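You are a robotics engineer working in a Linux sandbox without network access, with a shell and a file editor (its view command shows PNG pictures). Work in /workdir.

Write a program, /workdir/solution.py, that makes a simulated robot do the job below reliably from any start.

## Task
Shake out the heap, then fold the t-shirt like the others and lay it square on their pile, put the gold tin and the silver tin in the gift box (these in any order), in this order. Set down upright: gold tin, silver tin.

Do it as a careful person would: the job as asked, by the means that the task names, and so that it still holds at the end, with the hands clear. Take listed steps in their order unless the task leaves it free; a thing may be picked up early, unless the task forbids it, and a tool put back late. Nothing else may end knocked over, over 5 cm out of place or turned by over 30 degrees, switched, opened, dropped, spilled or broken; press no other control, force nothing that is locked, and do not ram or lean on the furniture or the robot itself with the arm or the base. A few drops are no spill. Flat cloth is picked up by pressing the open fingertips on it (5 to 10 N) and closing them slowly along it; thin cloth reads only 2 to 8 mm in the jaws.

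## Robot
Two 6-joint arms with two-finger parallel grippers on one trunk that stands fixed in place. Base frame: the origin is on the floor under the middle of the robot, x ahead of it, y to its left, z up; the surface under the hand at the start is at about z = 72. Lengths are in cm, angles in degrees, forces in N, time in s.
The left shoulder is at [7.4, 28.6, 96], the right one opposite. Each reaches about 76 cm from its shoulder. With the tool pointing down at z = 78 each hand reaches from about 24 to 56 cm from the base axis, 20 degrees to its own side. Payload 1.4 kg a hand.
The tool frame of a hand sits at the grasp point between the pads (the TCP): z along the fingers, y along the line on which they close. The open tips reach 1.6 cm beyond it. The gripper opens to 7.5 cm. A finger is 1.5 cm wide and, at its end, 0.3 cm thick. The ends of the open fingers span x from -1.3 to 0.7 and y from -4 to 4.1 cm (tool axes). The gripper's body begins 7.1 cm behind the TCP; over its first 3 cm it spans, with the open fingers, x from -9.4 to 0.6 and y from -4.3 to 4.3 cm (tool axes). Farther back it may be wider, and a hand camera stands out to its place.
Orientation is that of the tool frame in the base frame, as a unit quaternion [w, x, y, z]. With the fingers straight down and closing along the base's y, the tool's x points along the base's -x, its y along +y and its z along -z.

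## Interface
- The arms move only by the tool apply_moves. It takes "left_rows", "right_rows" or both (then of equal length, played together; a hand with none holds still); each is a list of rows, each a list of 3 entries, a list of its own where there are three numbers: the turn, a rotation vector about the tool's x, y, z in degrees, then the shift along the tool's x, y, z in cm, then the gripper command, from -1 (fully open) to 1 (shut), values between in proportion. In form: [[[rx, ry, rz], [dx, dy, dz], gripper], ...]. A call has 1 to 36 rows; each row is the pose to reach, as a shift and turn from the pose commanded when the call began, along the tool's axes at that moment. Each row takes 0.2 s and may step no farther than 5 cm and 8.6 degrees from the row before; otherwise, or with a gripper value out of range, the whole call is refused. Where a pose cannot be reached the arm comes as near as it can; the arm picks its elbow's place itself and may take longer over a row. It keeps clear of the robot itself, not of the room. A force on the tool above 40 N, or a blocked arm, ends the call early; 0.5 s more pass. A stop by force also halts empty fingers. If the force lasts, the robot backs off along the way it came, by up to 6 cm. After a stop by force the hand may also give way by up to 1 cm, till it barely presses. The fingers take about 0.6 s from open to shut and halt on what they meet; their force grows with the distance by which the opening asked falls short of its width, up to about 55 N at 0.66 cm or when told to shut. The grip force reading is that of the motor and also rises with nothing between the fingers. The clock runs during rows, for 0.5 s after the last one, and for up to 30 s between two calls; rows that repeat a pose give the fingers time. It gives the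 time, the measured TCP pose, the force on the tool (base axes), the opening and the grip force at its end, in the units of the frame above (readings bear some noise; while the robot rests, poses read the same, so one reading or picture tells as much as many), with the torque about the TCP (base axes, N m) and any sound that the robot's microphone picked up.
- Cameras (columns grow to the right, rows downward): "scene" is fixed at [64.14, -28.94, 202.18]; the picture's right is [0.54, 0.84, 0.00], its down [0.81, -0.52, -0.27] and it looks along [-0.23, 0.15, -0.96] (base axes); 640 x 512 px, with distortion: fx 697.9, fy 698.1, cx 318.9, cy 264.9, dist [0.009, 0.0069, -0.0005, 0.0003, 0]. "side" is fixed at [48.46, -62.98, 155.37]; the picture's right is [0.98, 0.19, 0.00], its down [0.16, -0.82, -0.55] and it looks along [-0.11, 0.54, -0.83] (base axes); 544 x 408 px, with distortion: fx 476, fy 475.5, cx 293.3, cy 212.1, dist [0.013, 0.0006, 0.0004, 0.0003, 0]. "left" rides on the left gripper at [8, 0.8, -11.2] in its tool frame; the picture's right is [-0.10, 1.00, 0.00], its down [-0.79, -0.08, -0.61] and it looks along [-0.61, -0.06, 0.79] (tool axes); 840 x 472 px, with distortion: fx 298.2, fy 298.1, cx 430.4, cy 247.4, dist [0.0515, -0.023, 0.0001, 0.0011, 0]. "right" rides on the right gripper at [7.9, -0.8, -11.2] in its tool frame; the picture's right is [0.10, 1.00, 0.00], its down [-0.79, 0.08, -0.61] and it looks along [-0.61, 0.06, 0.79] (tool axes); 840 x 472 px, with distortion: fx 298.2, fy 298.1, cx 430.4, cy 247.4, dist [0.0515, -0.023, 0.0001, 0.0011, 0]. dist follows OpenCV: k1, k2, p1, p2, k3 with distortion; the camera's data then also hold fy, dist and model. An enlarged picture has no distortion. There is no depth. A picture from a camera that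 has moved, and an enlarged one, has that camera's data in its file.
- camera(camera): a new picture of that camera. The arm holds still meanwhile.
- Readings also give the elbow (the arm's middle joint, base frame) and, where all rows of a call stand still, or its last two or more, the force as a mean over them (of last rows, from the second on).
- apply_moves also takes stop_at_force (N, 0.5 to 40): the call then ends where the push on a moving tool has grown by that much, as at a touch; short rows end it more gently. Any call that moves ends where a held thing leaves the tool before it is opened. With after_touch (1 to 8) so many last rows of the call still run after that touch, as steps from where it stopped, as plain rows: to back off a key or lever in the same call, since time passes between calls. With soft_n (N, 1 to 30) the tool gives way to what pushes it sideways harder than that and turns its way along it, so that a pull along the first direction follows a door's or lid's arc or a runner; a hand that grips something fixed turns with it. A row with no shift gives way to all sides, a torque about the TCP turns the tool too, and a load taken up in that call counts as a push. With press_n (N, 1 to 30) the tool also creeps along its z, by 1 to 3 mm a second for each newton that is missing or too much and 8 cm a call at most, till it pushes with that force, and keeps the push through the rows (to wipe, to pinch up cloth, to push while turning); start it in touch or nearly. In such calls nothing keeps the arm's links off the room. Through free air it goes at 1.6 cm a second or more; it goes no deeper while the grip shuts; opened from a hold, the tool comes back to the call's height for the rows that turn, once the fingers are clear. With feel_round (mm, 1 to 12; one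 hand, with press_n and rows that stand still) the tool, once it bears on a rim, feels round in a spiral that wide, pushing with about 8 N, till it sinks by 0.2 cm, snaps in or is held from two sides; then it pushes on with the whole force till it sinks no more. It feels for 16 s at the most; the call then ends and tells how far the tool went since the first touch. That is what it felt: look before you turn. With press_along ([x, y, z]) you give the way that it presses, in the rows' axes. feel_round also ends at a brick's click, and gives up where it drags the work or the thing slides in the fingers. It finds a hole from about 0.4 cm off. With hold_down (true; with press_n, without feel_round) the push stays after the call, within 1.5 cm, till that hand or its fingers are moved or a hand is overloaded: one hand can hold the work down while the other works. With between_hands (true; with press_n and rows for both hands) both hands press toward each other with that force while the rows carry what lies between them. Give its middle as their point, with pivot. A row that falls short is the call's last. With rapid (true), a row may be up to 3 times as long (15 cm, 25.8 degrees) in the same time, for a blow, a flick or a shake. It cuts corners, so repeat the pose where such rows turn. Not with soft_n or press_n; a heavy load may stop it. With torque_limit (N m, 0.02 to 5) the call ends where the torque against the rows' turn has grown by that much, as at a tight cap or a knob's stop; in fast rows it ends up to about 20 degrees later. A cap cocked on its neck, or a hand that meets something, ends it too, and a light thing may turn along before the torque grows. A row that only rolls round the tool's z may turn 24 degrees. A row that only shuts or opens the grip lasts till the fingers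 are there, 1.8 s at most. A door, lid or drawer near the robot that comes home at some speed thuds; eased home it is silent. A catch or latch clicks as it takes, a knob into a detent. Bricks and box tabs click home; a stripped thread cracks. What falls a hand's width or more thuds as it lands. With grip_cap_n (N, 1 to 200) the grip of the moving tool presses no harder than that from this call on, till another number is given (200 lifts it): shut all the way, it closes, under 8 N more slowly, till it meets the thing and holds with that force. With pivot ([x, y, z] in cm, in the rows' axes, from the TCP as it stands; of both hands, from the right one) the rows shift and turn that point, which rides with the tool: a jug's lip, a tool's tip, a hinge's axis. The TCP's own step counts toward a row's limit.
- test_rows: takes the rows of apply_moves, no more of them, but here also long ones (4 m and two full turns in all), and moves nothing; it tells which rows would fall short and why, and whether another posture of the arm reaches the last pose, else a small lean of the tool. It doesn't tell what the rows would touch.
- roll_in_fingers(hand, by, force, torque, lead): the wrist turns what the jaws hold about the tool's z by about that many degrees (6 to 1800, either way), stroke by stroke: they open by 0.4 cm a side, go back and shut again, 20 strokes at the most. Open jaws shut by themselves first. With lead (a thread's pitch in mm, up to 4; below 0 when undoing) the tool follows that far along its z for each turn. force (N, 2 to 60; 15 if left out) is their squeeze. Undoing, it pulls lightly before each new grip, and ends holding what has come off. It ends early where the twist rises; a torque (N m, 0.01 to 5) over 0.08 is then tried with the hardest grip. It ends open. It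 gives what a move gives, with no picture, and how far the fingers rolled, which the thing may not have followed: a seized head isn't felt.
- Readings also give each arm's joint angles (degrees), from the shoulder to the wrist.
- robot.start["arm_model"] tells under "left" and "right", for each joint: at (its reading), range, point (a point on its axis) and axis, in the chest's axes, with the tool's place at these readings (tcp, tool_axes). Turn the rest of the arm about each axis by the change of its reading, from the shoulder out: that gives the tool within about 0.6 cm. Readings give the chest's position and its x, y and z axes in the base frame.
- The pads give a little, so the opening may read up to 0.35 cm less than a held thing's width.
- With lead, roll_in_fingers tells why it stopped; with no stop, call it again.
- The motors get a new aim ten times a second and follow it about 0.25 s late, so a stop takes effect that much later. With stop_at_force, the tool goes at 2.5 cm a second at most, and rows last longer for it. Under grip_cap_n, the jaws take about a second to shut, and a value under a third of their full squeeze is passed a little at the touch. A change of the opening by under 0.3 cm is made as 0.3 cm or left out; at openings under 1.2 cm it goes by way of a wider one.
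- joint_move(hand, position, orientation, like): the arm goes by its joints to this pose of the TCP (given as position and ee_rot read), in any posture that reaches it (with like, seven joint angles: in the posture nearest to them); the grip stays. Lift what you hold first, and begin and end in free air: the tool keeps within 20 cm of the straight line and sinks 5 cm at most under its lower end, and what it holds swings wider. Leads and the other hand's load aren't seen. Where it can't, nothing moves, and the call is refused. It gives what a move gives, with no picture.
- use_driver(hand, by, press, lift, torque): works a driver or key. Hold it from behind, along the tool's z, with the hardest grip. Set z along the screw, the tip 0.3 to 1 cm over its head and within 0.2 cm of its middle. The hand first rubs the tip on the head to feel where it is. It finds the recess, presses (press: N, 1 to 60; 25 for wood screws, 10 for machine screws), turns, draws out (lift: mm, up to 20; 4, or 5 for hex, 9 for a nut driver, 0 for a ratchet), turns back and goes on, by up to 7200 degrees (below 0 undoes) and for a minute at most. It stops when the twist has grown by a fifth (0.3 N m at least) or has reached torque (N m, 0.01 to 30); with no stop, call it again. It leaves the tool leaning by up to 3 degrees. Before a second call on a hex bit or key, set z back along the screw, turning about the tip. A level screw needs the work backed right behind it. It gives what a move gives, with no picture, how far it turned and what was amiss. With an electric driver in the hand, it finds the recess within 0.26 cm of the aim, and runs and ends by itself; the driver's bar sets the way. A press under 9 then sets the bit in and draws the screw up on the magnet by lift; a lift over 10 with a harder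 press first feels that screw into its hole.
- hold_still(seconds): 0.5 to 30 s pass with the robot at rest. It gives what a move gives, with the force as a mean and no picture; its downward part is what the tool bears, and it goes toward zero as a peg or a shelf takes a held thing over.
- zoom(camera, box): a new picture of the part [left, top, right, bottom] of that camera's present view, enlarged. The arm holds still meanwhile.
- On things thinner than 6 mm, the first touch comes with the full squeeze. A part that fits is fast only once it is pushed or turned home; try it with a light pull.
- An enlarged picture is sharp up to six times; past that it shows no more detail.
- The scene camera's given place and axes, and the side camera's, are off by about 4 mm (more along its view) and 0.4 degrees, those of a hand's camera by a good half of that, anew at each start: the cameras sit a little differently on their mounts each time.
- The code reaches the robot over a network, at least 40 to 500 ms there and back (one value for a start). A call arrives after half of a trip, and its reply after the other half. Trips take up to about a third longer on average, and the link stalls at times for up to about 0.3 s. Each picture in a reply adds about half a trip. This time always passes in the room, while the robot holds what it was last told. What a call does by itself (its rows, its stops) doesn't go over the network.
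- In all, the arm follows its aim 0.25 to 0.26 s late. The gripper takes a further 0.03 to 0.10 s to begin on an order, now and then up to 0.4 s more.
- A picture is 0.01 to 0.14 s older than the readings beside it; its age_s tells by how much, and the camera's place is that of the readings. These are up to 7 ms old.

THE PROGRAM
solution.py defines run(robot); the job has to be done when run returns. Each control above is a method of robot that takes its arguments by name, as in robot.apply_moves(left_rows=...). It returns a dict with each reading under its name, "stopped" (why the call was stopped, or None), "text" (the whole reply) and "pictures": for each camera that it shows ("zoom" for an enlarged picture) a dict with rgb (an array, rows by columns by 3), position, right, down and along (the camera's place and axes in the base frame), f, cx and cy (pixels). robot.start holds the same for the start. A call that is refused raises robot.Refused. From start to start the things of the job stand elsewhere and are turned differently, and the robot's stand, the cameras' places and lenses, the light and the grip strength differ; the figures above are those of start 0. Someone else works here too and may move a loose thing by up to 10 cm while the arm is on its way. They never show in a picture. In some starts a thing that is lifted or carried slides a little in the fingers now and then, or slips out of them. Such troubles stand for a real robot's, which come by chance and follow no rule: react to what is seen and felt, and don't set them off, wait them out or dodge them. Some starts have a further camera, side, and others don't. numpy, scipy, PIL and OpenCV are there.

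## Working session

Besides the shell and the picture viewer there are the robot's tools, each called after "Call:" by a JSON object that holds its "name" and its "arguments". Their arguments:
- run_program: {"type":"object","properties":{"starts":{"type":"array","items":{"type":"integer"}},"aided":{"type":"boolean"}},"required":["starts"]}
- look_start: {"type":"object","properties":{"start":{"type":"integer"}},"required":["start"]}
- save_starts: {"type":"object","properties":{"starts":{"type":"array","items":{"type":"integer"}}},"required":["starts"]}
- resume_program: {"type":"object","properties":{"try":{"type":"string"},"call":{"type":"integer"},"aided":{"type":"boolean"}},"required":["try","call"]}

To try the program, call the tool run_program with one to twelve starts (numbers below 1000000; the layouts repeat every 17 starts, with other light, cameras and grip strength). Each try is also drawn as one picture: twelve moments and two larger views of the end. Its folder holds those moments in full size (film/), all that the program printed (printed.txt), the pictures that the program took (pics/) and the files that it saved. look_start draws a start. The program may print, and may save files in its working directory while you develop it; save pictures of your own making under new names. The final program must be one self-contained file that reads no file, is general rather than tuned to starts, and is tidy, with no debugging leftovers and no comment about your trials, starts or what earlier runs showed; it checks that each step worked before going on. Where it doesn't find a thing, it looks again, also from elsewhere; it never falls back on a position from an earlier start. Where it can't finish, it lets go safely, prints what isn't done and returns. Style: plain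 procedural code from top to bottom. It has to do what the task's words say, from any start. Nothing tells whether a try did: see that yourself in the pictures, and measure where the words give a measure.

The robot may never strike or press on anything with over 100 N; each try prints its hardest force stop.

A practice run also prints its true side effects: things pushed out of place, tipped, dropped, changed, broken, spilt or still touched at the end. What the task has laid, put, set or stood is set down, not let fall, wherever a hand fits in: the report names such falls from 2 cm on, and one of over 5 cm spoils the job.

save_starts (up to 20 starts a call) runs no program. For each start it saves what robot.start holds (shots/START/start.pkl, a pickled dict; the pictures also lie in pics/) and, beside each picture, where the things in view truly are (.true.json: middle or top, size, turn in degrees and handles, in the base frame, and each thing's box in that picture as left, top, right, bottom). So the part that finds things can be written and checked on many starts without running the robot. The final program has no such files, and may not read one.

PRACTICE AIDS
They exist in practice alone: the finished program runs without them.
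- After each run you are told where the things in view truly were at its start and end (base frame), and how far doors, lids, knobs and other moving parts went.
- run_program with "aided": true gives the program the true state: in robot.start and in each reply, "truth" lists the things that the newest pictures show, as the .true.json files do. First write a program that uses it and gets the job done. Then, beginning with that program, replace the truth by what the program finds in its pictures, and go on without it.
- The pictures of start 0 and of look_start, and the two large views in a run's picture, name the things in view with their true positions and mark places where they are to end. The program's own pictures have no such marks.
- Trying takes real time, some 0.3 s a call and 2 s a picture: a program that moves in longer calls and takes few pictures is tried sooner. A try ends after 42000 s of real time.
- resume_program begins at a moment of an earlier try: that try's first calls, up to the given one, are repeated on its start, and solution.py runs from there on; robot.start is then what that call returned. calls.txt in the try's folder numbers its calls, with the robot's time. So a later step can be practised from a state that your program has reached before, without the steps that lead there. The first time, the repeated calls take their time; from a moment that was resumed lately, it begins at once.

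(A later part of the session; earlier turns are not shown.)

```bash
cd /workdir && cat src/d_cloth.py
```

```text
# ----------------------------------------------------------- seeing the shirt

CLOTH = TABLE + 0.5
SHIRT_WIDTH = 34.6
WORD = 13.7  # the length of the word that is printed on the chest


def see_shirt(robot, level=CLOTH):
    """A map of the table and the shirt's patch on it."""
    zone = (MAP_X > place['edge'] - 1) & (depth_in(MAP, *place['pile'][:2], BOARD_SIZE) < -1)
    view = overview(robot, level, (abs(MAP_X - 52) < 14) & (abs(MAP_Y - place['middle']) < 22))
    for hand in (None, *HANDS):
        if hand and not holds(hand):
            more = top_view(look_at(robot, hand, (48, 25 * SIDE[hand] - 15), 38), level)
            view = np.where(np.isnan(more), view, more)
            park(robot, hand)
        found = patches(morph(cloth_colour(view) | badge(view), cv2.MORPH_CLOSE, 0.5) & zone, 60)
        if found:
            dump('shirt', view, found[:1])
            return view, found[0]
    raise Failed('the shirt was not found')


def tip_of(shirt, direction, hand=None):
    """The outermost point of the cloth in this direction, of those that the hand reaches."""
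    points = MAP[shirt & place['free']]
    if not len(points):
        raise Failed('no part of the shirt lies free')
    beyond = np.maximum(distance(points, (6, 30 * SIDE[hand])) - 64, 0) if hand else 0
    return points[np.argmax(points @ unit(direction) - 3 * beyond)]


def hem_corners(view, shirt):
    """The corners of a straight, square-ended far edge as long as the hem, or None."""
    bare = known(view) & ~shirt
    for turn in (0, 20, -20):
        corners = {hand: tip_of(shirt, turn + 35 * SIDE[hand]) for hand in HANDS}
        left, right = corners.values()
        angle = heading(left - right) - 90
        line = np.linspace(left, right, 30)[3:-3]
        straight = not (sample(bare, line - 2.5 * unit(angle)) | sample(shirt, line + 3.5 * unit(angle))).any()
        square = all(not sample(shirt, tip + turned((-8, 4 * SIDE[hand]), angle))
                     and not sample(bare, tip + turned((-9, -4 * SIDE[hand]), angle)) for hand, tip in corners.items())
        log('hem?', distance(left, right), straight, square)
        plain = not chest_is_up(view, shirt & (MAP_X > line[:, 0].mean() - 16))
        if 27 < distance(left, right) < 39 and abs(angle) < 30 and line[:, 0].mean() > 46 and straight and square and plain:
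            return corners
    return None


def collar_of_open_shirt(view, shirt):
    """Where the collar is if the shirt lies open, stretched away from the hands; else None."""
    def flaws(collar):
        down, across = collar[0] - MAP_X, abs(MAP_Y - collar[1])
        body = (across < SHIRT_WIDTH / 2 - 2.5) & (down > np.maximum(2.5, across - 5)) & (down < 26)
        around = (across > 29) | (down < 0.45 * across - 5)
        return ((body & pale(view, 0.55) & ~shirt).sum() + (around & shirt).sum()) / PIXELS ** 2

    top = tip_of(shirt, 0)[0]
    collar = min((np.array([top, place['middle'] + aside]) for aside in (0, 1.5, -1.5, 3, -3)), key=flaws)
    log('collar', collar, flaws(collar))
    return collar if flaws(collar) < 12 and max(54, place['edge'] + 23) < top < 67 else None


def lettering(view, shirt, rough):
    """The middle of what shows of the word on the chest, the direction toward the collar and the word's length."""
    inside = morph(shirt, cv2.MORPH_ERODE, 0.75) & known(view) & ~morph(badge(view), cv2.MORPH_DILATE, 1)
    plain = view[inside & teal(view), 0]
    found = plain.size and patches(morph(inside & (view[..., 0] > np.median(plain) + 0.2), cv2.MORPH_CLOSE, 1), 8)
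    if not found:
        return np.zeros(2), rough, 0
    points = MAP[found[0]]
    upward = rough + wrap(heading(np.linalg.svd(points - points.mean(0), full_matrices=False)[2][1]) - rough, 180)
    local = turned(points, -upward)
    log('word', np.ptp(local, axis=0), upward, rough)
    return turned((np.median(local[:, 0]), (local[:, 1].min() + local[:, 1].max()) / 2), upward), upward, np.ptp(local[:, 1])


def chest_of(view, shirt, rough):
    chest, upward, length = lettering(view, shirt, rough)
    if abs(length - WORD) > 2.5 or abs(upward - rough) > 25:
        raise Failed('the chest does not lie flat')
    return chest, upward


def chest_is_up(view, shirt):
    warm = (view[..., 0] > 1.15 * view[..., 2]) & (view[..., 0] > 0.35)
    return (warm & morph(shirt, cv2.MORPH_ERODE, 1)).sum() > PIXELS ** 2


def creases(view, chest, upward):
    """The area of the dark creases round the word on the chest."""
    light = view[teal(view) & (depth_in(MAP, chest, upward, (13, 13)) > 0), 1]
    return (light < 0.78 * np.median(np.append(light, 1))).sum() / PIXELS ** 2


def straight_edge(shirt, rough):
    """The middle, outward direction and length of the straight edge that faces about this way."""
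    border = MAP[shirt & ~morph(shirt, cv2.MORPH_ERODE, 0.25)]
    border = border[sample(shirt, border - 2 * unit(rough)) & ~sample(shirt, border + 1.5 * unit(rough))]
    heights = [border @ unit(angle) for angle in rough + np.arange(-24, 25, 2)]
    points = border[max((abs(h - level) < 0.8 for h in heights for level in h[::4]), key=np.sum)]
    along = np.linalg.svd(points - points.mean(0), full_matrices=False)[2][0]
    low, high = np.percentile((points - points.mean(0)) @ along, (1, 99))
    return points.mean(0) + along * (low + high) / 2, rough + wrap(heading(along) + 90 - rough, 180), high - low


def end_of(shirt, start, direction):
    """Where the cloth ends on the way from a point on it."""
    line = start + np.arange(0, 45, 0.125)[:, None] * unit(direction)
    return line[np.argmin(sample(shirt, line))]


# ---------------------------------------------------------- handling the shirt

misfit = {hand: np.zeros(2) for hand in HANDS}  # from the map to a hand's own readings, as last measured


def holds(hand):
    return aimed[hand][OPENING] == 0 and gap(hand) > 0.06


def fingertips(hand):
    return position(hand)[:2] + 1.6 * rotation(aimed[hand])[:2, 2]


def carry(robot, *legs, **options):
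    go(robot, *legs, **options)
    if not all(holds(hand) for hand in HANDS if hand in legs[-1]):
        raise Failed('the shirt slipped out')


def measure_misfit(robot, hand, view, spot, level):
    """How far from its place on the map the hand's own camera sees the cloth round the spot."""
    near, reach = np.round(spot * PIXELS) / PIXELS, 4.5
    seen = sample(top_view(snap(robot, hand), level), near + grid(10))
    mapped = sample(view, near + grid(10 + reach))
    weight = np.exp(-distance(grid(10), (0, 0)) / 3.5) * known(seen)
    cost = sum(cv2.matchTemplate(np.float32(known(mapped) & (teal(mapped) == cloth)),
                                 np.float32(weight * (teal(seen) != cloth)), cv2.TM_CCORR) for cloth in (True, False))
    misfit[hand] = -grid(reach).reshape(-1, 2)[np.argmin(cost + 0.5 * distance(grid(reach), (0, 0)) ** 2)]
    log('misfit', hand, spot, misfit[hand], cost.min())
    if not teal(seen).any():
        raise Failed('the shirt is not where it was seen')
    return misfit[hand]


def on_table(hand, spot, yaw=None, tilt=0):
    """The pose with both fingertips on the table round the spot."""
    bearing = outward(hand, spot) if yaw is None else yaw
    return tips_on(at(hand, (*spot, TABLE + 2), bearing, tilt), TABLE)


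def pinch(robot, view, poses, width=3.0, force=6, pinned=(0, 0), level=CLOTH):
    """Looks from close above, presses the open fingertips on the cloth and closes them along it; False at a miss.

    The finger that lies in the pinned direction stays where it is while the other one closes.
    """
    spots = {hand: pose[:2] + 1.6 * rotation(pose)[:2, 2] for hand, pose in poses.items()}
    go(robot, *({hand: shifted(pose, (0, 0, up), 7.5) for hand, pose in poses.items()} for up in (10, 5)))
    poses = {hand: shifted(pose, (*measure_misfit(robot, hand, view, spots[hand], level), 0), width)
             for hand, pose in poses.items()}

    def jaws(opening, press, up=0):
        by = (*np.multiply(pinned, (width - opening) / 2), up)
        return {hand: pressing(hand, shifted(pose, by, opening), press) for hand, pose in poses.items()}

    move(robot, {**jaws(width, 0, 3.2), 'rows': 2})
    move(robot, poses, jaws(width, force - 1), {**jaws(width, force - 0.5), 'rows': 2},
         {**jaws(0, force + 1), 'rows': round(3 + width)}, {**jaws(0, force - 1), 'rows': 3}, jaws(0, 0, 2.5), step=1.3)
    missed = [hand for hand in poses if not holds(hand) or gap(hand) > 1.3 + width / 4]
    if missed:
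        let_go(robot, *missed)
    return not missed


def take_tip(robot, view, shirt, hand, tip, width=3.0, yaw=None):
    """Pinches the cloth just inside the tip, and farther in after a miss."""
    for reach in (4, 9, 14):
        spot = MAP[shirt & (distance(MAP, tip) < reach)].mean(0)
        if pinch(robot, view, {hand: on_table(hand, spot, yaw)}, width):
            return
    raise Failed('the fingers did not catch the cloth')


def abreast(centre, z, width, angle=0, jaws=12):
    """The hands side by side across the angle, turned toward each other by jaws."""
    return {hand: facing(hand, (*(centre + SIDE[hand] * width / 2 * unit(angle + 90)), z), angle - SIDE[hand] * jaws)
            for hand in HANDS}


def lifted(up, *hands):
    return {hand: here(hand, (0, 0, up)) for hand in hands}


def apart():
    return float(np.linalg.norm(position('left') - position('right')))


def set_down(robot):
    """Lays what the hands hold of the shirt on the free part of the table, and parks them."""
    if all(map(holds, HANDS)):
        move(robot, {'left': here('left', opening=4), 'rows': 2}, {'left': here('left', (0, 6, 6), 4)})
    park(robot, *(hand for hand in HANDS if not holds(hand)))
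    for hand in filter(holds, HANDS):
        spot = (47, place['middle'] + 10)
        for _ in range(3):
            if move(robot, lifted(8, hand), {hand: at(hand, (spot[0], position(hand)[1], 132))},
                    {hand: at(hand, (*spot, 125))}, {hand: at(hand, (*spot, TABLE + 7))}):
                break
        let_go(robot, hand)
        park(robot, hand)
        place['on the pile'] = False


def shake(robot, *hands):
    play(robot, {hand: [shifted(aimed[hand], (0, 0, -10)), aimed[hand]] * 2 for hand in hands}, rapid=True)


# ------------------------------------------------------------- shaking it out

def take_heap(robot):
    _, heap = see_shirt(robot)
    depth = cv2.distanceTransform(np.uint8(heap), cv2.DIST_L2, 3)
    top = at('right', (*MAP[depth == depth.max()][0], TABLE + 5.5), opening=4)
    move(robot, {'right': shifted(top, (0, 0, 12))}, {'right': top, 'rows': 4}, {'right': shifted(top, opening=0)})


def draw_out(robot):
    """The right hand shakes the shirt and trails it over the table, which leaves a corner at the far end."""
    x, start = max(42, place['edge'] + 13), min(place['middle'] + 20, 10)
    carry(robot, lifted(12, 'right'), {'right': at('right', (x, (start + position('right')[1]) / 2, 131))})
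    shake(robot, 'right')
    carry(robot, {'right': at('right', (x, start, 126))}, {'right': at('right', (x, start - 51, TABLE + 5))})
    return see_shirt(robot)


def lower(robot, width):
    """Brings the hands down on the table, with the cloth between them slack."""
    near = max(place['edge'] + 7, 31)
    go(robot, abreast((near - 1, place['middle']), 80, width - 3), abreast((near, place['middle']), 76, width - 4))


def take_far_corners(robot):
    """Ends with two corners that lie far apart in the hands."""
    if all(map(holds, HANDS)):
        lower(robot, max(apart(), 32))
    elif holds('left'):
        x = max(42, place['edge'] + 13)
        go(robot, lifted(8, 'left'), {'left': at('left', (x, place['middle'], 125))},
           {'left': at('left', (x, place['middle'] + 18, TABLE + 4))})
    if holds('left'):
        let_go(robot, 'left')
    park(robot, *(hand for hand in HANDS if not holds(hand)))
    if not holds('right'):
        view, shirt = see_shirt(robot)
        take_tip(robot, view, shirt, 'right', tip_of(shirt, -70, 'right'), 4)
    for wanted in (52, 42, 0):
        view, shirt = draw_out(robot)
        tip = tip_of(shirt, 90)
        hand = 'left' if distance(tip, position('right')) > wanted + 2 else 'right'
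        log('strip', distance(tip, position('right')), 'held', which(position('right')), 'tip', which(tip))
        if hand == 'right':
            let_go(robot, 'right')
        take_tip(robot, view, shirt, hand, tip, 4)
        if hand == 'left':
            return


def pull_taut(robot):
    carry(robot, lifted(8, *HANDS), abreast((48, place['middle']), 123, max(apart() - 2, 32)))
    while reading['right_ft_force'][1] - reading['left_ft_force'][1] < 7 and apart() < 53:
        carry(robot, abreast((48, place['middle']), 123, apart() + 4.5))
    log('spread', apart(), reading['right_ft_force'][1] - reading['left_ft_force'][1])
    return apart() - 1


def spread(robot, width, far, drop):
    """Both hands shake the hanging shirt and lay it on the table from far away toward the robot."""
    shake(robot, *HANDS)
    carry(robot, abreast((far, place['middle']), TABLE + drop, width), {'rows': 2},
          abreast((far - 33, place['middle']), TABLE + drop - 31, width), step=4)
    view = see_shirt(robot)
    log('LAID', width, [which(position(hand)) for hand in HANDS])
    return view


def swap_hands(robot):
    """Turns the shirt round: both sleeves are laid to the left and each is taken by the other hand."""
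    near = np.array([max(place['edge'] + 5, 32), min(place['middle'] + 22, 10)])
    far = np.array([56, near[1] - 9])
    carry(robot, lifted(8, *HANDS), abreast((46, place['middle']), 121, 28),
          *({'left': at('left', (near[0], y, z), tilt=32), 'right': at('right', (far[0], y - 9, z))}
            for y, z in ((-18, 116), (near[1] - 19, 93), (near[1], 76))))
    let_go(robot, *HANDS)
    park(robot, *HANDS)
    for hand, spot, way, yaw in (('right', near, 113, 0), ('left', far, 45, None)):
        view, shirt = see_shirt(robot)
        tip = tip_of(shirt & (distance(MAP, spot) < distance(MAP[shirt], spot).min() + 8), way)
        log('swap', which(tip))
        take_tip(robot, view, shirt, hand, tip, yaw=yaw)
        if hand == 'right':
            carry(robot, lifted(6, 'right'), {'right': facing('right', (near[0] + 1, far[1] - 21, 82), 0)})


def take_instead(robot, view, shirt, tips):
    for hand, tip in tips.items():
        log('take', hand, which(tip))
        let_go(robot, hand)
        take_tip(robot, view, shirt, hand, tip)


def take_hem(robot):
    """The hands take turns at the farthest tip till they hold the sleeves, which lays the hem out straight."""
    hand = None
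    for _ in range(5):
        width = pull_taut(robot)
        if hand and width < SHIRT_WIDTH + 2.5:
            return
        view, shirt = spread(robot, width, np.clip(place['edge'] + 35, 61, 67), 41)
        corners, tip = hem_corners(view, shirt), tip_of(shirt, 0)
        lower(robot, width)
        if corners:
            take_instead(robot, view, shirt, corners)
            return
        hand = OTHER[hand] if hand else min(HANDS, key=lambda hand: distance(tip, position(hand)))
        if not reaches(robot, hand, on_table(hand, tip - (4, SIDE[hand]))):
            hand = OTHER[hand]
        take_instead(robot, view, shirt, {hand: tip_of(shirt, 0, hand)})
    raise Failed('the hem was not found')


def open_out(robot):
    """Ends with the shirt on its chest and the hem's corners in the hands; gives the collar's place."""
    take_far_corners(robot)
    take_hem(robot)
    for _ in range(4):
        carry(robot, lifted(8, *HANDS), abreast((48, place['middle']), 123, SHIRT_WIDTH - 2))
        view, shirt = spread(robot, SHIRT_WIDTH - 2, np.clip(place['edge'] + 28, 58, 61), 49)
        collar = collar_of_open_shirt(view, shirt)
        if chest_is_up(view, shirt):
            sleeves = shirt & (MAP_X > tip_of(shirt, 0)[0] - 15)
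            lower(robot, SHIRT_WIDTH)
            take_instead(robot, view, shirt, {hand: tip_of(sleeves, 65 * SIDE[hand], hand) for hand in HANDS})
            swap_hands(robot)
            take_hem(robot)
        elif collar is not None:
            return collar
    raise Failed('the shirt did not open out')


# -------------------------------------------------------------------- folding

def fold_in_half(robot, collar):
    """Lays the hem short of the collar, then as much farther as it takes to make the shirt as long as the others."""
    ends = dict.fromkeys(HANDS, collar - (4, 0))

    def hem(back, z, slack):
        return {hand: abreast(ends[hand] - (back, 0), z, SHIRT_WIDTH - slack, jaws=0)[hand] for hand in HANDS}

    carry(robot, hem(18, 93, 0.6), step=3)
    carry(robot, hem(3, 83, 0.6), hem(0, 77, 1.5), step=3)
    _, shirt = see_shirt(robot)
    fold, angle, _ = straight_edge(shirt, 180)
    top = MAP_X[shirt & (abs(MAP_Y - collar[1]) < 6)].max(initial=0)
    for hand in HANDS:
        excess = top - fold[0] + 0.17 * SIDE[hand] * np.clip(angle - 180, -5, 5) - (PILE_SIZE[0] - 2.8)
        ends[hand] = ends[hand] + (np.clip(2 * excess, 0, 7), 0)
    log('hem', top, fold, angle, ends)
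    carry(robot, hem(0, 76.5, 2), step=2)
    carry(robot, hem(0, 75, 2.6))
    let_go(robot, *HANDS)
    park(robot, *HANDS)


def see_half_fold(robot, rough):
    view, shirt = see_shirt(robot)
    middle, angle, length = straight_edge(shirt, rough)
    depths = [distance(end_of(shirt, start, angle + 180), start) + 2
              for start in middle + turned([(-2, -10), (-2, 0), (-2, 10)], angle)]
    log('HALF', middle, angle, length, depths)
    if length < 27 or min(depths) < 19 or max(depths) > 27.5:
        raise Failed('the fold across the shirt is crooked')
    return view, shirt, middle, angle


def turn_over(robot):
    """Lifts the halved shirt by its fold and draws it over the table's edge, which lays it smooth with the chest up."""
    view, shirt, middle, angle = see_half_fold(robot, 180)
    ends = {hand: end_of(shirt, middle + turned((-3, -15.3 * SIDE[hand]), angle), angle) for hand in HANDS}
    if not pinch(robot, view, {hand: on_table(hand, end, -90 * SIDE[hand]) for hand, end in ends.items()}, 4):
        raise Failed('the fingers did not catch the fold')
    edge, y = place['edge'], place['middle'] + 2
    brink, fold = max(edge - 8, 16), np.array([max(56.5, edge + 24.5), y + 2.5])
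    low = np.interp(edge - brink, (3, 7), (93.5, 90))

    def hands(centre, z, angle=0, slack=0):
        return abreast(centre, z, SHIRT_WIDTH - 1.6 - slack, angle, 90)

    carry(robot, hands((42, y - 2), 90, slack=2), hands((38, y), 101), step=3.5)
    move(robot, hands((brink, y), 101), hands((brink, y), low), step=3.5)
    carry(robot, hands((edge + 5, y), low - 2), hands((edge / 2 + 27, y), low - 7, 4), hands((49, y + 0.5), 78.5, 12),
          hands(fold - 2 * unit(20), 74.5, 20, 1), hands(fold, 74.2, 20, 2), hands(fold - 1.5 * unit(20), 74.2, 20, 3),
          step=2.5)
    let_go(robot, *HANDS)
    park(robot, *HANDS)


# Where the hands hold the shirt's side, from the fold across it; cloth beyond the left hand would hang in a pleat.
GRIP = {'left': 1.6, 'right': 18.0}
ASLANT = -105  # the collar's direction while the folded shirt waits on the table
held_at = {}  # each hand's place along and across the side that they hold, from its middle


def take_side_line(robot):
    """Takes both ends of the line along which the shirt's left side is to be folded under."""
    view, shirt, _, angle = see_half_fold(robot, 20)
    chest, _ = chest_of(view, shirt, angle + 180)
    foot = end_of(shirt, chest + (PILE_SIZE[1] / 2 + 0.4) * unit(angle + 90), angle)
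    log('side line', foot, chest)
    for hand, yaws, tilt in (('left', (0, -8, -16), 0), ('right', (0,), 25)):
        poses = [on_table(hand, foot - (GRIP[hand] + 0.7) * unit(angle), angle + yaw, tilt) for yaw in yaws]
        if not pinch(robot, view, {hand: min(poses, key=lambda pose: max(pose[TILT], 30))}, 7, 8):
            raise Failed('the fingers did not catch the side')
        held_at[hand] = np.array([GRIP[hand] + 0.7 - PILE_SIZE[0] / 2 - 0.5 * SIDE[hand], 0])
        if hand == 'left':
            carry(robot, {hand: tips_on(at(hand, (*fingertips(hand), TABLE + 4), -65, 32, 55), TABLE + 1.5)})


def side_line(target, out, up):
    """The hands along a line that runs with the target's length, so far out from its middle and above it."""
    centre, direction, level = target
    alike = abs(yaw_of('left') - yaw_of('right')) < 90
    poses = {}
    for hand in HANDS:
        spot = centre + turned(held_at[hand] + (0, out), direction)
        ahead = outward(hand, spot)
        if hand == 'left':
            lean = (np.interp(level + up, (TABLE + 4, PILE_TOP + 2), (19, 32 if alike else 38)),
                    min(ahead, -35 if alike else -55))
        else:
            lean = (27 if alike else 20, ahead + np.interp(up, (12, 32), (50, 15)))
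        yaw = yaw_of(hand) + wrap(direction - yaw_of(hand), 180)
        poses[hand] = tips_on(facing(hand, (*spot, level + up + 1), yaw, *lean), level + up)
    return poses


def fold_sides(robot, target, out, high):
    """Lays the hanging shirt away from the robot and then back over itself, so that both sides end up under the chest.

    The hands turn round so far out and so high; the higher, the wider the shirt stays.
    """
    touch = out - 14.2 + 0.36 * high
    carry(robot, side_line(target, touch - 11, 32), {'rows': 2}, step=4)
    for way in (((touch, 24.5), (out - 0.5, high + 1), (out, high)), ((out + 7 - high / 2, 11.5), (3.5, 5.3), (-5.4, 3.5))):
        carry(robot, *(side_line(target, *where) for where in way), step=2.5)


def leave_folded(robot, target):
    """The hands ease their pull, and the fingers open on their way out, which smooths the cloth that they held."""
    def moved(hand, along, out, up, opening=None):
        return here(hand, (*turned((SIDE[hand] * along, out), target[1]), up), opening)

    carry(robot, side_line(target, -5.4, 2.2))
    pull = np.subtract(reading['left_ft_force'], reading['right_ft_force'])[:2] @ unit(target[1]) / 2
    move(robot, {hand: moved(hand, np.clip(0.5 * pull - 1, 0, 3), 0, 0) for hand in HANDS}, step=2)
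    move(robot, {**{hand: moved(hand, 0, -5.2, 0.5, 5) for hand in HANDS}, 'rows': 4})
    move(robot, {hand: moved(hand, 0, 2, 6) for hand in HANDS}, step=2)
    park(robot, *HANDS)


def see_packet(robot):
    """The map, the folded shirt's patch on it, the word on its chest, its direction and how far on its middle lies."""
    view, shirt = see_shirt(robot, TABLE + 1.5)
    chest, upward, length = lettering(view, shirt, ASLANT)
    chest = chest + (WORD - length) / 2 * unit(upward + 90)
    angle = upward + np.clip(straight_edge(shirt, upward + 180)[1] - 180 - upward, -8, 8) / 2
    local = turned(MAP[shirt] - chest, -angle)
    low, high = local.min(0), local.max(0)
    log('PACKET', chest, angle, 'print', upward, 'along', low[0], high[0], 'near', low[1], 'far', high[1],
        'fill', 100 * len(local) / PIXELS ** 2 / (high - low).prod(), 'crease', creases(view, chest, upward))
    zoom(robot, 'packet', chest, TABLE + 2, ('scene',))
    if (length < 9.5 or abs(high[0] - low[0] - PILE_SIZE[0]) > 2.8 or abs(low[1] + PILE_SIZE[1] / 2) > 3
            or creases(view, chest, upward) > 7):
        raise Failed('the folded shirt is not square')
    return view, shirt, chest, angle, (low[0] + high[0]) / 2, upward


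def fold_on_table(robot):
    """Folds the shirt beside the place to which the pile is brought; gives its middle."""
    fold_in_half(robot, open_out(robot))
    turn_over(robot)
    target = np.array([max(place['edge'] + 14, 44), place['middle'] + 13]), ASLANT, TABLE
    try:
        take_side_line(robot)
        carry(robot, lifted(8, *HANDS), side_line((target[0], ASLANT - 15, TABLE), 0, 27), step=3)
        fold_sides(robot, target, 17, 21)
    except Failed:
        set_down(robot)
        raise
    leave_folded(robot, target)
    return MAP[see_packet(robot)[1]].mean(0)
```

```bash
cd /workdir && cat src/e_pile.py src/f_main.py src/x_debug.py
```

```text
# ---------------------------------------------------------------------- pile
# Only one hand reaches the pile. A fingertip pressed on the near margin of its
# board draws it between the arms like a trailer, and pushes it back afterwards.

HITCH, AXLE = 13.8, 42.0
STROKE = 13.0


def hitch_of(board, aside=0):
    return board[0] + turned((-HITCH, aside), board[1])


def trailed(board, aside, way):
    """The board's places while a point of its near margin goes straight along the way."""
    boards = [board]
    for _ in range(4):
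        arm = hitch_of(boards[-1], aside) - boards[-1][0]
        angle = boards[-1][1] + math.degrees(turned(arm, 90) @ way / 4 / (HITCH * AXLE))
        boards.append((boards[-1][0] + arm + way / 4 - turned((-HITCH, aside), angle), angle))
    return boards


def board_miss(board, goal, leeway):
    return np.array([*(board[0] - goal[0]), board[1] - goal[1]]) / leeway


def board_stroke(board, goal, leeway):
    """The place along the margin and the way of the first of the fewest strokes that bring the board to the goal."""
    def faults(strokes):
        now, found = board, []
        for number, (aside, *way) in enumerate(strokes.reshape(-1, 3)):
            boards = trailed(now, aside, np.array(way))
            now = boards[-1]
            excess = [math.hypot(*way) - STROKE, place['edge'] + 10 - now[0][0], now[0][1] - max(goal[0][1], board[0][1]) - 1]
            for hitch in (hitch_of(boards[0], aside), hitch_of(now, aside)):
                excess += [max(place['edge'] + 2, 26) - hitch[0], abs(distance(hitch, (6, -30)) - 41) - 16, abs(aside) - 7]
            found += [*np.maximum(excess, 0), 0.02 * aside, *np.multiply(way, 0.005 + 0.005 * number)]
        return np.array([*board_miss(now, goal, leeway), *found])

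    fewest = 1 + int(distance(hitch_of(board), hitch_of(goal)) / (STROKE + 2))
    plans = [least_squares(faults, np.tile([0, *(hitch_of(goal) - hitch_of(board)) / count], count), max_nfev=25)
             for count in (fewest, fewest + 1)]
    best = min(plans, key=lambda found: found.cost + 0.04 * len(found.x)).x
    return np.clip(best[0], -7, 7), best[1:3]


def find_board(picture, board, least=0.012):
    view = top_view(picture, BOARD_TOP)
    shown = known(view) & ~morph(teal(view) | badge(view), cv2.MORPH_DILATE, 0.5)
    shown &= depth_in(MAP, *board, BOARD_SIZE) > -9
    score = shown * (2.0 * ochre(view) - 1) * np.exp(-distance(MAP, picture['position']) / 25)
    expected = 0.0002 * np.clip(depth_in(MAP, *board, BOARD_SIZE), -9, 9)
    fit = fit_rectangle(score + expected, BOARD_SIZE, board[0], 7, board[1] + np.arange(-25, 26, 5), None)
    log('board', board[:2], fit[:2], 100 * fit[2])
    dump('board', view, lines=[turned(np.array([(1, 1), (1, -1), (-1, -1), (-1, 1)]) * BOARD_SIZE / 2, fit[1]) + fit[0]], box=(board[0][0] - 25, board[0][0] + 25, board[0][1] - 25, board[0][1] + 25))
    return fit[:2] if fit[2] > least else None


def hitch_depth(picture, hitch, angle, level):
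    """How much farther along the board the hitch lies than thought, from a close look at the edge."""
    view, steps = top_view(picture, level), np.arange(-4, 3, 0.125)
    rays = hitch + turned(np.dstack(np.meshgrid(steps + HITCH - BOARD_SIZE[0] / 2, np.arange(-5, 5.1, 0.5))), angle)
    first = sample(ochre(view), rays).argmax(1)
    bare = sample(pale(view, 0.2), rays[np.arange(len(rays)), np.maximum(first - 6, 0)]) & (first > 0)
    return np.clip(np.median(steps[first[bare]]), -2.5, 2.5) if bare.sum() > 2 else None


def finger_at(hitch, angle, side, lean, z):
    """The shut fingertip at the hitch, flat side to the pile and leaning away from it, with the wrist clear of the trunk."""
    aslant = np.clip(outward('right', hitch) - angle, -50, np.interp(distance(hitch, (6, -30)), (24, 34), (10, 50)))
    return tips_on(at('right', (*hitch, z + 1.7), angle + aslant, lean / unit(aslant)[0], side - aslant, 0), z)


def drag_board(robot, board, aside, way):
    """One brisk stroke, since the fingertip creeps on the board while it is under load."""
    boards = trailed(board, aside, way)
    stroke = [(hitch_of(moved, aside), moved[1]) for moved in boards]
    hitch, inward, along = stroke[0][0], unit(board[1]), unit(heading(way))
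    side = min((-90, 90), key=lambda side: max(abs(a + side - outward('right', spot)) for spot, a in stroke))
    pushing = along @ inward
    lean = 20 + 3.5 * pushing

    def finger(depth, z):
        return finger_at(hitch + depth * inward, board[1], side, lean, z)

    move(robot, {'right': finger(-1.7, PILE_TOP + 4), 'rows': 3})
    move(robot, {'right': finger(-0.7, BOARD_TOP + 2)}, step=2)
    seen = hitch_depth(snap(robot, 'right'), hitch, board[1], BOARD_TOP) or 0
    level = BOARD_TOP + touch_down(robot, 'right', finger(seen, BOARD_TOP))
    closer = hitch_depth(snap(robot, 'right'), hitch, board[1], level + 0.3)
    depth = (seen if closer is None else closer) + 0.3 - 0.2 * pushing
    log('stroke', aside, way, boards[-1], seen, closer, level)
    if level < BOARD_TOP + 2:
        stroke.append((stroke[-1][0] + (3.8 - 2 * pushing) * along, stroke[-1][1]))
        poses = [finger_at(spot + depth * inward, angle, side, lean, level) for spot, angle in stroke]
        force = 8 - 2.5 * along @ unit(poses[0][BEARING])
        play(robot, plan([{'right': finger(depth, level + up), 'rows': 2} for up in (1, 0)]
                         + [{'right': pressing('right', pose, force)} for pose in poses]
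                         + [{'rows': 1}, {'right': shifted(poses[-2], (0, 0, 1)), 'rows': 2}], 3.4, 7))
        place['pile'] = boards[-2]
    move(robot, {'right': here('right', (*-unit(place['pile'][1]), 4))}, lifted(13, 'right'), step=3)


def slide_board(robot, goal, leeway):
    for looks in range(22):
        hitch = hitch_of(place['pile'])
        out = min(distance(hitch, (6, -30)) - 4, distance(place['pile'][0], (6, -30)) - 12, 47)
        spot = (6, -30) + max(out, 23) * unit(outward('right', hitch))
        move(robot, lifted(max(0, 88 - position('right')[2]), 'right'), {'right': at('right', (*spot, 88), opening=7.5)})
        seen = find_board(snap(robot, 'right'), place['pile'])
        place['pile'] = seen or locate_pile(robot)
        if seen and distance(hitch_of(seen), hitch) < 6:
            place.setdefault('pile home', seen)
            *off, askew = board_miss(seen, goal, leeway)
            if max(math.hypot(*off), abs(askew)) < np.clip(looks / 9, 1, 1.3):
                park(robot, 'right')
                return
            drag_board(robot, seen, *board_stroke(seen, goal, leeway))
    raise Failed('the board with the pile did not get to its place')


def fetch_board(robot, packet):
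    """Brings the pile where both hands reach it, beside the folded shirt and clear of the table's edge."""
    slide_board(robot, (np.array([max(place['edge'] + 12, 42), packet[1] - 30.5]), -75), (6, 2.2, 20))


def put_board_back(robot):
    if 'pile home' in place:
        slide_board(robot, place['pile home'], (2.8, 2.8, 18))


def take_packet(robot, view, shirt, chest, angle):
    """Lifts the folded shirt by its near edge; gives how far its foot and that edge lie from the word on its chest."""
    foot = np.mean([(end_of(shirt, chest - aside * unit(angle + 90), angle + 180) - chest) @ unit(angle) for aside in (5.5, 7.5)])
    edges = {hand: (end_of(shirt, chest + (foot + max(GRIP[hand], 3.5)) * unit(angle), angle - 90) - chest) @ unit(angle + 90)
             for hand in HANDS}
    near = np.mean(list(edges.values()))
    log('take packet', foot, edges)
    for hand, yaw in (('right', angle + 168), ('left', angle)):
        across = np.clip(near, edges[hand] - 0.7, edges[hand] + 0.7)
        spot = chest + turned((foot + GRIP[hand], across), angle)
        inward = unit(angle + 90 + wrap(yaw - angle, 180))
        room = distance(place['things'], spot - 13 * unit(yaw)).min(initial=9)  # for the camera on the hand
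        tilt = np.interp(room, (4, 7), (21, 34)) if hand == 'left' else 19
        if not any(pinch(robot, view, {hand: on_table(hand, spot + 0.8 * inward + turned(deeper, angle), yaw, tilt)},
                         6.5, 7, inward, TABLE + 1.5) for deeper in ((0, 0), (SIDE[hand], 1.5))):
            raise Failed('the fingers did not catch the folded shirt')
        held_at[hand] = turned(misfit[hand], -angle) + (GRIP[hand] - PILE_SIZE[0] / 2 - 0.3 * SIDE[hand], across - near)
    lift_packet(robot, (chest + (foot + PILE_SIZE[0] / 2) * unit(angle), angle, TABLE))
    return foot, near


def lift_packet(robot, target):
    carry(robot, *(side_line(target, *where) for where in ((-4, 10), (2, 24), (-1, PILE_TOP + 32 - target[2]))), step=3.5)


def see_pile(robot, centre, z):
    view = overview(robot, z, (distance(MAP, centre + (6, 0)) < 5))
    found = patches(morph(cloth_colour(view) | badge(view), cv2.MORPH_CLOSE, 0.5) & (distance(MAP, centre) < 24), 60)
    if not found:
        raise Failed('the pile is out of sight')
    dump('laid', view, found[:1])
    return view, min(found, key=lambda patch: distance(MAP[patch], centre).min())


def top_edges(view, centre, direction, side):
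    """How far the top shirt's side lies beyond the pile's, at the foot and at the collar; 0 where an arm hides it.

    The shirt ends at another colour or in the shade of its fold.
    """
    steps = np.arange(7.25, 20, 0.25)
    beyond = []
    for start in centre + np.outer((-8, 5), unit(direction)):
        rays = sample(view, start + turned(np.dstack(np.meshgrid(steps, np.arange(-1.5, 1.6, 0.5))), direction + side))
        light = np.median(np.append(view[teal(view) & (distance(MAP, start) < 9), 1], 0))
        end = np.argmax((teal(rays).mean(0) < 0.5) | (rays[..., 1].mean(0) < 0.87 * light) | (steps == steps[-1]))
        hidden = known(rays[:, end]).mean() < 0.5
        beyond.append(max(steps[end] - PILE_SIZE[1] / 2, 0 if hidden else -9))
    return np.array(beyond)


def fold_onto_pile(robot, centre, direction, wanted, foot, near, skew):
    """Folds the hanging shirt on the pile, looks before letting go, and lifts and lays it again till it fits."""
    middle = wanted + turned((foot + PILE_SIZE[0] / 2, near + 9), direction)
    turn, high = 0, 21.3 - 1.6 * np.clip(near + 10.5, -1, 1)
    for tries_left in (3, 2, 1, 0):
        target = (middle, direction + turn, PILE_TOP)
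        fold_sides(robot, target, 11.5, high)
        view, shirt = see_pile(robot, centre, PILE_TOP + 1.5)
        zoom(robot, 'held', centre, PILE_TOP, ('scene',))
        chest, upward, length = lettering(view, shirt, direction)
        off = (turned(chest - wanted, -direction) + (0, (length - WORD) / 2 - 0.4)) * (length > 4.5)
        askew = (upward - skew - direction) * (length > 9)
        wide = top_edges(view, centre, direction, 90)
        log('HELD', off, askew, wide, 'by', turned(middle - wanted, -direction), turn, high, 'word', length)
        if not tries_left or (abs(off).max() < 1.1 and abs(askew) < 6 and abs(wide).max() < 1.4):
            return target
        lift_packet(robot, target)
        middle, turn = middle - 0.75 * turned(np.clip(off, -3, 3), direction), turn - 0.5 * np.clip(askew, -12, 12)
        high = np.clip(high - 1.6 * (wide.mean() - off[1]), 16, 23)


def lay_on_pile(robot):
    view, before = see_pile(robot, place['pile'][0], PILE_TOP)
    chest, direction = chest_of(view, before & (depth_in(MAP, *place['pile'], PILE_SIZE) > -1), place['pile'][1])
    centre = chest + turned((3.5, -0.4), direction)
    log('pile', centre, direction, place['pile'])
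    view, shirt, chest, angle, middle, upward = see_packet(robot)
    skew, wanted = upward - angle, centre - middle * unit(direction)
    foot, near = take_packet(robot, view, shirt, chest, angle)
    place['on the pile'] = True
    leave_folded(robot, fold_onto_pile(robot, centre, direction, wanted, foot, near, skew))
    view, shirt = see_pile(robot, centre, PILE_TOP + 1.5)
    zoom(robot, 'laid', centre, PILE_TOP, ('scene',))
    log('TRUE', shirt_truth(), [(t['centre'][:2], t['yaw']) for k, t in TRUTH.items() if 'folded' in k])
    chest, upward = chest_of(view, shirt, direction)
    sides = np.array([top_edges(view, centre, direction, side) for side in (-90, 90)])
    beside = ~before & (depth_in(MAP, centre, direction, PILE_SIZE) < 0)
    out = cv2.distanceTransform(np.uint8(beside), cv2.DIST_L2, 3)[shirt & teal(view)].max() / PIXELS
    log('ONPILE', turned(chest - wanted, -direction), upward - skew - direction, 'out', out, sides.ravel(), 'crease', creases(view, chest, upward))
    if (out > 1.6 or sides.min() < -2.6 or sides.sum(0).max() < -2.4 or distance(chest, wanted) > 2.2
            or abs(upward - skew - direction) > 9 or creases(view, chest, upward) > 4):
        raise Failed('the shirt does not lie neat on the pile')


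def take_off_pile(robot):
    """Lifts a shirt that came out badly off the pile and lays it on the table."""
    spot = place['pile'][0]
    view, _ = see_pile(robot, spot, PILE_TOP + 1.5)
    if not any(pinch(robot, view, {'right': shifted(on_table('right', spot), (0, 0, PILE_TOP - TABLE + up))}, 4, 5,
                     level=PILE_TOP + 1.5) for up in (1.2, 0.3)):
        raise Failed('the shirt does not lie neat on the pile')
    set_down(robot)


# ------------------------------------------------------------------- the job

def fold_shirt(robot):
    if abs(place['slant']) > 15:
        raise Failed('the table does not lie in front of both arms')
    place['pile'] = locate_pile(robot)
    park(robot, 'right')
    clear_table(robot)
    take_heap(robot)
    for tries_left in range(7, -1, -1):
        try:
            fetch_board(robot, fold_on_table(robot))
            lay_on_pile(robot)
            return
        except Failed as trouble:
            log('TROUBLE', str(trouble))
            if not tries_left:
                raise
        if distance(place['pile'][0], place.get('pile home', place['pile'])[0]) > 5:
            set_down(robot)
            if place.get('on the pile'):
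                take_off_pile(robot)
            put_board_back(robot)


def put_tray_back(robot):
    if 'middle' in place:
        slide_tray(robot, place['tray home'], 2.5)


def attempt(robot, what, step, *arguments):
    try:
        step(robot, *arguments)
        return True
    except (Failed, robot.Refused) as trouble:
        print('Not done: %s; %s.' % (what, trouble))
        log('TROUBLE', what, str(trouble))
        set_down(robot)
        return False


def run(robot):
    reading.update(robot.start)
    for hand in HANDS:
        take_measured_pose(hand)
    if not attempt(robot, 'anything of the job', survey):
        return
    attempt(robot, 'folding the shirt onto the pile', fold_shirt)
    attempt(robot, "putting the pile's board back", put_board_back)
    attempt(robot, 'putting the tray back', put_tray_back)
    for kind in ('gold', 'silver'):
        attempt(robot, 'putting the %s tin in the gift box' % kind, put_tin_in_box, kind)


import os, time
START = int(os.getcwd().split('start')[-1].split('_')[0]) if 'start' in os.getcwd() else 0
_LOG = open('log.txt', 'w')
NCALL = [0]
LIMIT = [9000]
TRUTH = {}
def log(*a):
    def f(v):
        if isinstance(v, (np.ndarray, float, np.floating)): return np.round(np.asarray(v, float), 2 if np.ndim(v) == 0 else 1).tolist()
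        if isinstance(v, (tuple, list)): return [f(x) for x in v]
        if isinstance(v, dict): return {k: f(x) for k, x in v.items()}
        return v
    print(*[f(v) for v in a], file=_LOG, flush=True)
def note_truth(r):
    for t in r.get('truth', []) if isinstance(r.get('truth'), list) else []:
        if 'centre' in t: TRUTH[t['name'] + (' %d' % round((t['centre'][2] - 73.6) / 2.1) if t['name'].startswith('folded') else '')] = t
def shirt_truth():
    return TRUTH.get('teal promo t-shirt', {})
def which(p):
    if 'own_corners' not in shirt_truth(): return None
    c = np.array(shirt_truth()['own_corners']); d = np.linalg.norm(c[:, :len(p)] - p, axis=1)
    return 'HHSS'[d.argmin()] + '%d:%.0f' % (d.argmin(), d.min())
class Spy:
    def __init__(s, robot):
        s.robot = robot; s.start = robot.start; s.Refused = robot.Refused; s.t0 = time.time(); note_truth(robot.start)
    def __getattr__(s, name):
        def call(**k):
            import sys
            f = sys._getframe(1); names = []
            while f and f.f_code.co_name not in ('run', '_run'):
                if f.f_code.co_name not in ('play', 'move', 'go', 'snap', 'overview', '<listcomp>', '<dictcomp>'): names.append(f.f_code.co_name)
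                f = f.f_back
            if time.time() - s.t0 > LIMIT[0]: raise TimeoutError('time')
            r = getattr(s.robot, name)(**k); NCALL[0] += 1; note_truth(r)
            tag = '%d %s' % (NCALL[0], '<'.join(names[:2]))
            if name == 'apply_moves':
                parts = []
                for h in HANDS:
                    if h + '_rows' in k:
                        w, x, y, z = r[h + '_ee_rot']
                        e = np.degrees((Rotation.from_quat([x, y, z, w]).inv() * Rotation.from_matrix(rotation(aimed[h]))).magnitude())
                        parts.append('%s %s e%s %.0f° F%s w%.2f' % (h[0], ','.join('%.1f' % v for v in aimed[h][:3]) + ',' + ','.join('%.0f' % v for v in aimed[h][3:6]), ','.join('%.1f' % v for v in np.array(r[h + '_position']) - aimed[h][:3]), e, ','.join('%.0f' % v for v in r[h + '_ft_force']), r[h + '_grip_width']))
                log(tag, 't=%.0f/%.0f' % (r['time'], time.time() - s.t0), ' | '.join(parts))
                extra = [l for l in r['text'].split('\n') if not l.startswith(('time', 'left_', 'right_', 'chest', 'truth')) and 'joints allow' not in l and 'stops so far' not in l]
                if extra or r['stopped']: log('    TEXT', (r['stopped'] or '')[:110], ' | '.join(extra)[:300])
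            else:
                t = shirt_truth()
                log(tag, k.get('camera', name), *([np.array(t['own_corners']).round().astype(int).tolist(), 'neck', t.get('neck'), 'open', t.get('lies_open')] if t and k.get('camera') == 'scene' and 'own_corners' in t else []))
            return r
        return call
def dump(name, view, masks=(), points=(), box=(10, 95, -75, 45), lines=()):
    im = np.clip(np.nan_to_num(view) * 215, 0, 255).astype(np.uint8)[:, :, ::-1].copy()
    px = lambda p: (int((p[1] + 110) * PIXELS), int((p[0] + 40) * PIXELS))
    a, b = px((box[0], box[2])), px((box[1], box[3]))
    if box == (10, 95, -75, 45):
        import pickle
        with open('d_%03d_%s.pkl' % (NCALL[0], name), 'wb') as f:
            pickle.dump({'view': np.float16(view[a[1]:b[1], a[0]:b[0]]), 'truth': shirt_truth(), 'place': {k: v for k, v in place.items() if k != 'free'}, 'aimed': aimed, 'reading': {k: v for k, v in reading.items() if k not in ('pictures', 'truth', 'text')}}, f)
    for m, c in zip(masks, ((0, 255, 255), (255, 0, 255), (0, 128, 255))):
        cv2.drawContours(im, cv2.findContours(m.astype(np.uint8), cv2.RETR_LIST, cv2.CHAIN_APPROX_NONE)[0], -1, c, 1)
    for p in points: cv2.circle(im, px(p), 4, (0, 0, 255), -1)
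    for P in lines: cv2.polylines(im, [np.array([px(p) for p in P])], True, (0, 0, 255), 1)
    t = shirt_truth()
    if 'own_corners' in t:
        for i, p in enumerate(t['own_corners']): cv2.circle(im, px(p), 3, (255, 128, 0) if i < 2 else (255, 255, 255), -1)
        if t.get('neck'): cv2.circle(im, px(t['neck']), 3, (0, 255, 0), -1)
    cv2.imwrite('v_%03d_%s.png' % (NCALL[0], name), im[max(a[1], 0):b[1], max(a[0], 0):b[0]][::-1, ::-1])


def resume(robot, run, call):
    import pickle, glob
    robot = Spy(robot); reading.update(robot.start)
    f = max(x for x in glob.glob('/workdir/runs/%s_start%d/d_*.pkl' % (run, START)) if int(x.split('d_')[-1][:3]) <= call)
    d = pickle.load(open(f, 'rb')); place.update(d['place']); aimed.update(d['aimed'])
    reading.update(robot.hold_still(seconds=0.5))
    place['free'] = (MAP_X > max(place['edge'] + 1, 23)) & (MAP_Y < place['middle'] + 28) & (depth_in(MAP, *place['tray'][:2], TRAY_SIZE) < -1)
    for hand in HANDS:
        take_measured_pose(hand); aimed[hand][OPENING] = 0 if gap(hand) < 1.5 else gap(hand)
    return robot


def zoom(robot, name, centre, z, cams=('scene', 'side'), reach=20):
    for cam in [c for c in cams if c in place['cameras']]:
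        p = CAMS.get(cam) or CAMS.setdefault(cam, snap(robot, cam))
        u, v = project(p, np.array([*centre, z])); h = p['f'] * reach / (np.array([*centre, z]) - p['position']).dot(p['along'])
        H, W = p['rgb'].shape[:2]
        if not (10 < u < W - 10 and 10 < v < H - 10): continue
        r = robot.zoom(camera=cam, box=[max(0, int(u - h)), max(0, int(v - h)), min(W, int(u + h)), min(H, int(v + h))])['pictures']['zoom']
        cv2.imwrite('z_%03d_%s_%s.png' % (NCALL[0], name, cam), r['rgb'][:, :, ::-1])
CAMS = {}



_run = run
def run(robot):
    try: _run(Spy(robot))
    except TimeoutError: print('TIME')
```

```bash
cd /workdir && cat dry.py; python3 dry.py 2>&1 | grep -E 'CLEAR|REACH|Error' | head -40; cat ev.sh lg.sh
```

```text
"""kinematic dry run of the cloth stages with made-up pictures"""
exec(open('/workdir/dev.py').read())
def which(p): return None
shirt_truth=dict; TRUTH={}
class Fake:
    t=0
    def apply_moves(s,rapid=False,**k):
        import sys
        f=sys._getframe(1); names=[]
        while f:
            if f.f_code.co_name not in('play','move','go','carry'): names.append('%s:%d'%(f.f_code.co_name,f.f_lineno))
            f=f.f_back
        s.name=names[0]; r={'stopped':None,'text':''}
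        for h in HANDS:
            a=(np.zeros(3),Rotation.identity()); m=3 if rapid else 1
            for rv,d,g in k.get(h+'_rows',[]):
                b=(np.array(d),Rotation.from_rotvec(rv,degrees=True))
                assert np.linalg.norm(b[0]-a[0])<=5*m and np.degrees((a[1].inv()*b[1]).magnitude())<=8.6*m,(names,h)
                a=b
            q=Rotation.from_matrix(rotation(aimed[h])).as_quat()
            r[h+'_position']=aimed[h][:3].tolist(); r[h+'_ee_rot']=[q[3],*q[:3]]; r[h+'_grip_width']=max(.3,aimed[h][6]); r[h+'_ft_force']=[0,0,0]
        s.t+=.2*len(next(v for n,v in k.items() if n.endswith('rows')))+.8
        return r
_play=play
def play(robot,rows,**o):
    n=len(next(iter(rows.values()))); full={h:rows.get(h,[aimed[h].copy()]*n) for h in HANDS}
    ok=_play(robot,rows,**o)
    c=[clearance(l,r) for l,r in zip(full['left'],full['right'])]; k=int(np.argmin(c))
    if c[k]<2.5: print(robot.name,'CLEAR %.1f'%c[k],full['left'][k].round(),full['right'][k].round())
    for h in rows:
        m=[joint_margin(h,p) for p in rows[h]]; k=int(np.argmin(m))
        if m[k]<1.5: print(robot.name,'REACH',h,'%.1f'%m[k],rows[h][k].round())
    return ok
HALF=[(0,0.9),(3.3,0.7),(5.1,0),(6,1.2),(14,4.6),(26,11.6),(21,20.9),(17.3,20.5),(17.3,24)]
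def synth(collar,a,half=HALF,mark=True):
    P=np.array(half+[(-u,v) for u,v in half[::-1]]); P=turned(P[:,::-1],a)+collar
    m=cv2.fillPoly(np.zeros(MAP_X.shape,np.uint8),[np.int32((P-MAP[0,0])*PIXELS)[:,::-1]],1)>0
    v=np.where(m[...,None],(.15,.45,.45),1.).astype(np.float32)
    if mark: v[depth_in(MAP,collar+21.6*unit(a),a+45,(6,6))>0]=(.9,.7,.35)
    if mark: v[depth_in(MAP,collar+15.6*unit(a),a,(2.4,13.7))>0]=(.9,.9,.8)
    return v,m
queue=[]
def see_shirt(robot,level=0): return queue.pop(0)
def zoom(*a): pass
top_view=zoom
def measure_misfit(*a,**k): return np.zeros(2)
def snap(*a): pass
def reset(edge,middle):
    R=Fake(); place.update(edge=edge,middle=middle,free=MAP_X>max(edge+1,23)); place.pop('pile home',0)
    for h in HANDS: aimed[h]=parked(h,7.5)
    reading.update(R.apply_moves(left_rows=[]))
    return R
if __name__=='__main__':
  for edge,m in((33.7,-17),(18.7,-10),(28.5,-13)):
    print('---',edge,m); R=reset(edge,m)
    box=lambda c,a,s:(lambda k:(np.where(k[...,None],(.15,.45,.45),1.),k))(depth_in(MAP,c,a,s)>0)
    queue[:]=[box((48,-38),0,(15,15)),box((44,m-3),0,(6,60))]
    take_heap(R); take_far_corners(R); queue[:]=[0]; spread(R,pull_taut(R),np.clip(edge+35,61,67),41)
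    near=max(edge+7,31); carry(R,abreast((near-1,m),80,52),abreast((near,m),76,51))
    let_go(R,*HANDS); pinch(R,None,{h:on_table(h,np.array([57,m+15.5*SIDE[h]])) for h in HANDS})
    queue[:]=[0,box((46,m+7),-20,(27,24)),box((46,m+2),0,(24,24)),0]; up=lambda:carry(R,lifted(8,*HANDS),abreast((48,m),123,32.6)); up(); spread(R,32.6,61,49); swap_hands(R); up(); spread(R,32.6,61,49)
    open_out=lambda r:np.array([np.clip(edge+29,59,62),m])
    c=np.array((max(edge+14,44),m+12)); PK=[(0,0),(10.7,0),(10.7,24.4)]
    queue[:]=[synth(np.array([62,m]),180,mark=False)]*2+[synth(np.array([max(56.5,edge+24.5)+.5,m+4.5])-24*unit(20),20),synth(c+12.2*unit(ASLANT),ASLANT+180,PK)]
    fold_on_table(R); print('t',R.t)
  print(LOGS[-4:])
  for edge,m,pile in((33.7,-17,(56.3,-74.2,13)),(18.7,-10,(38.8,-77.5,-20)),(28.5,-17,(46,-82,0)),(23,-10,(46,-60,-21))):
    print('--- pile',edge,m); R=reset(edge,m); place['pile']=home=(np.array(pile[:2]),pile[2])
    find_board=lambda p,b,l=1:(l and print(' ',np.round(b[0]),round(b[1]),end=''),b)[1]; find_pile=lambda *a:None
    hitch_depth=lambda *a:0; place['things']=np.array([(39,m+29 if m<-12 else 40.)]); touch_down=lambda r,h,p:move(r,{h:p})*0
    fetch_board(R,(0,m+12))
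    c=np.array((max(edge+14,44),m+12)); queue[:]=[synth(c+12.2*unit(ASLANT),ASLANT+180,[(0,0),(10.7,0),(10.7,24.4)])]*2
    see_pile=lambda r,c,z:synth(place['pile'][0]+12.2*unit(place['pile'][1]),place['pile'][1]+180,PK)
    pk=see_packet(R); lay_on_pile(R); take_packet(R,*pk[:4]); set_down(R); take_off_pile(R); put_board_back(R); print('t',R.t)
fold_on_table:498 CLEAR 2.4 [ 52.   2.  93. -48.  32.  77.   0.] [ 41. -10.  93.  37.  26.   5.   0.]
#!/bin/bash
# ev.sh RUN starts... : one line of events per start
r=$1; shift
for s in "$@"; do echo -n "== $s: "; awk '/^[0-9]+ /{n=$1} /^(strip|LAID|collar|TROUBLE|swap|HALF|hem [0-9]|PACKET|HELD|ONPILE)/{print n, $0}' runs/${r}_start$s/log.txt | tr -d "',[]" | sed -E 's/([0-9])\.[0-9]+/\1/g; s/held //; s/tip //; s/strip/st/; s/LAID/L/; s/TROUBLE/!!/; s/the //g' | cut -c1-70 | paste -sd'|' | cut -c1-${W:-900}; done
#!/bin/bash
# lg.sh RUN START [from] [to]
awk -v a=${3:-0} -v b=${4:-9999} '/^[0-9]+ /{n=$1} n>=a&&n<=b' runs/$1_start$2/log.txt | sed -E 's/ scene \[\[.*/ scene/; s/<[a-z_<>]+//; s/ t=[0-9]+\/[0-9]+//; s/ (left|right) hand out of reach, approached as far as the arm can: row [0-9]+//; s/\|? ?stops so far.*N//' | grep -v "^    TEXT *$" | cut -c1-${W:-170}
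```

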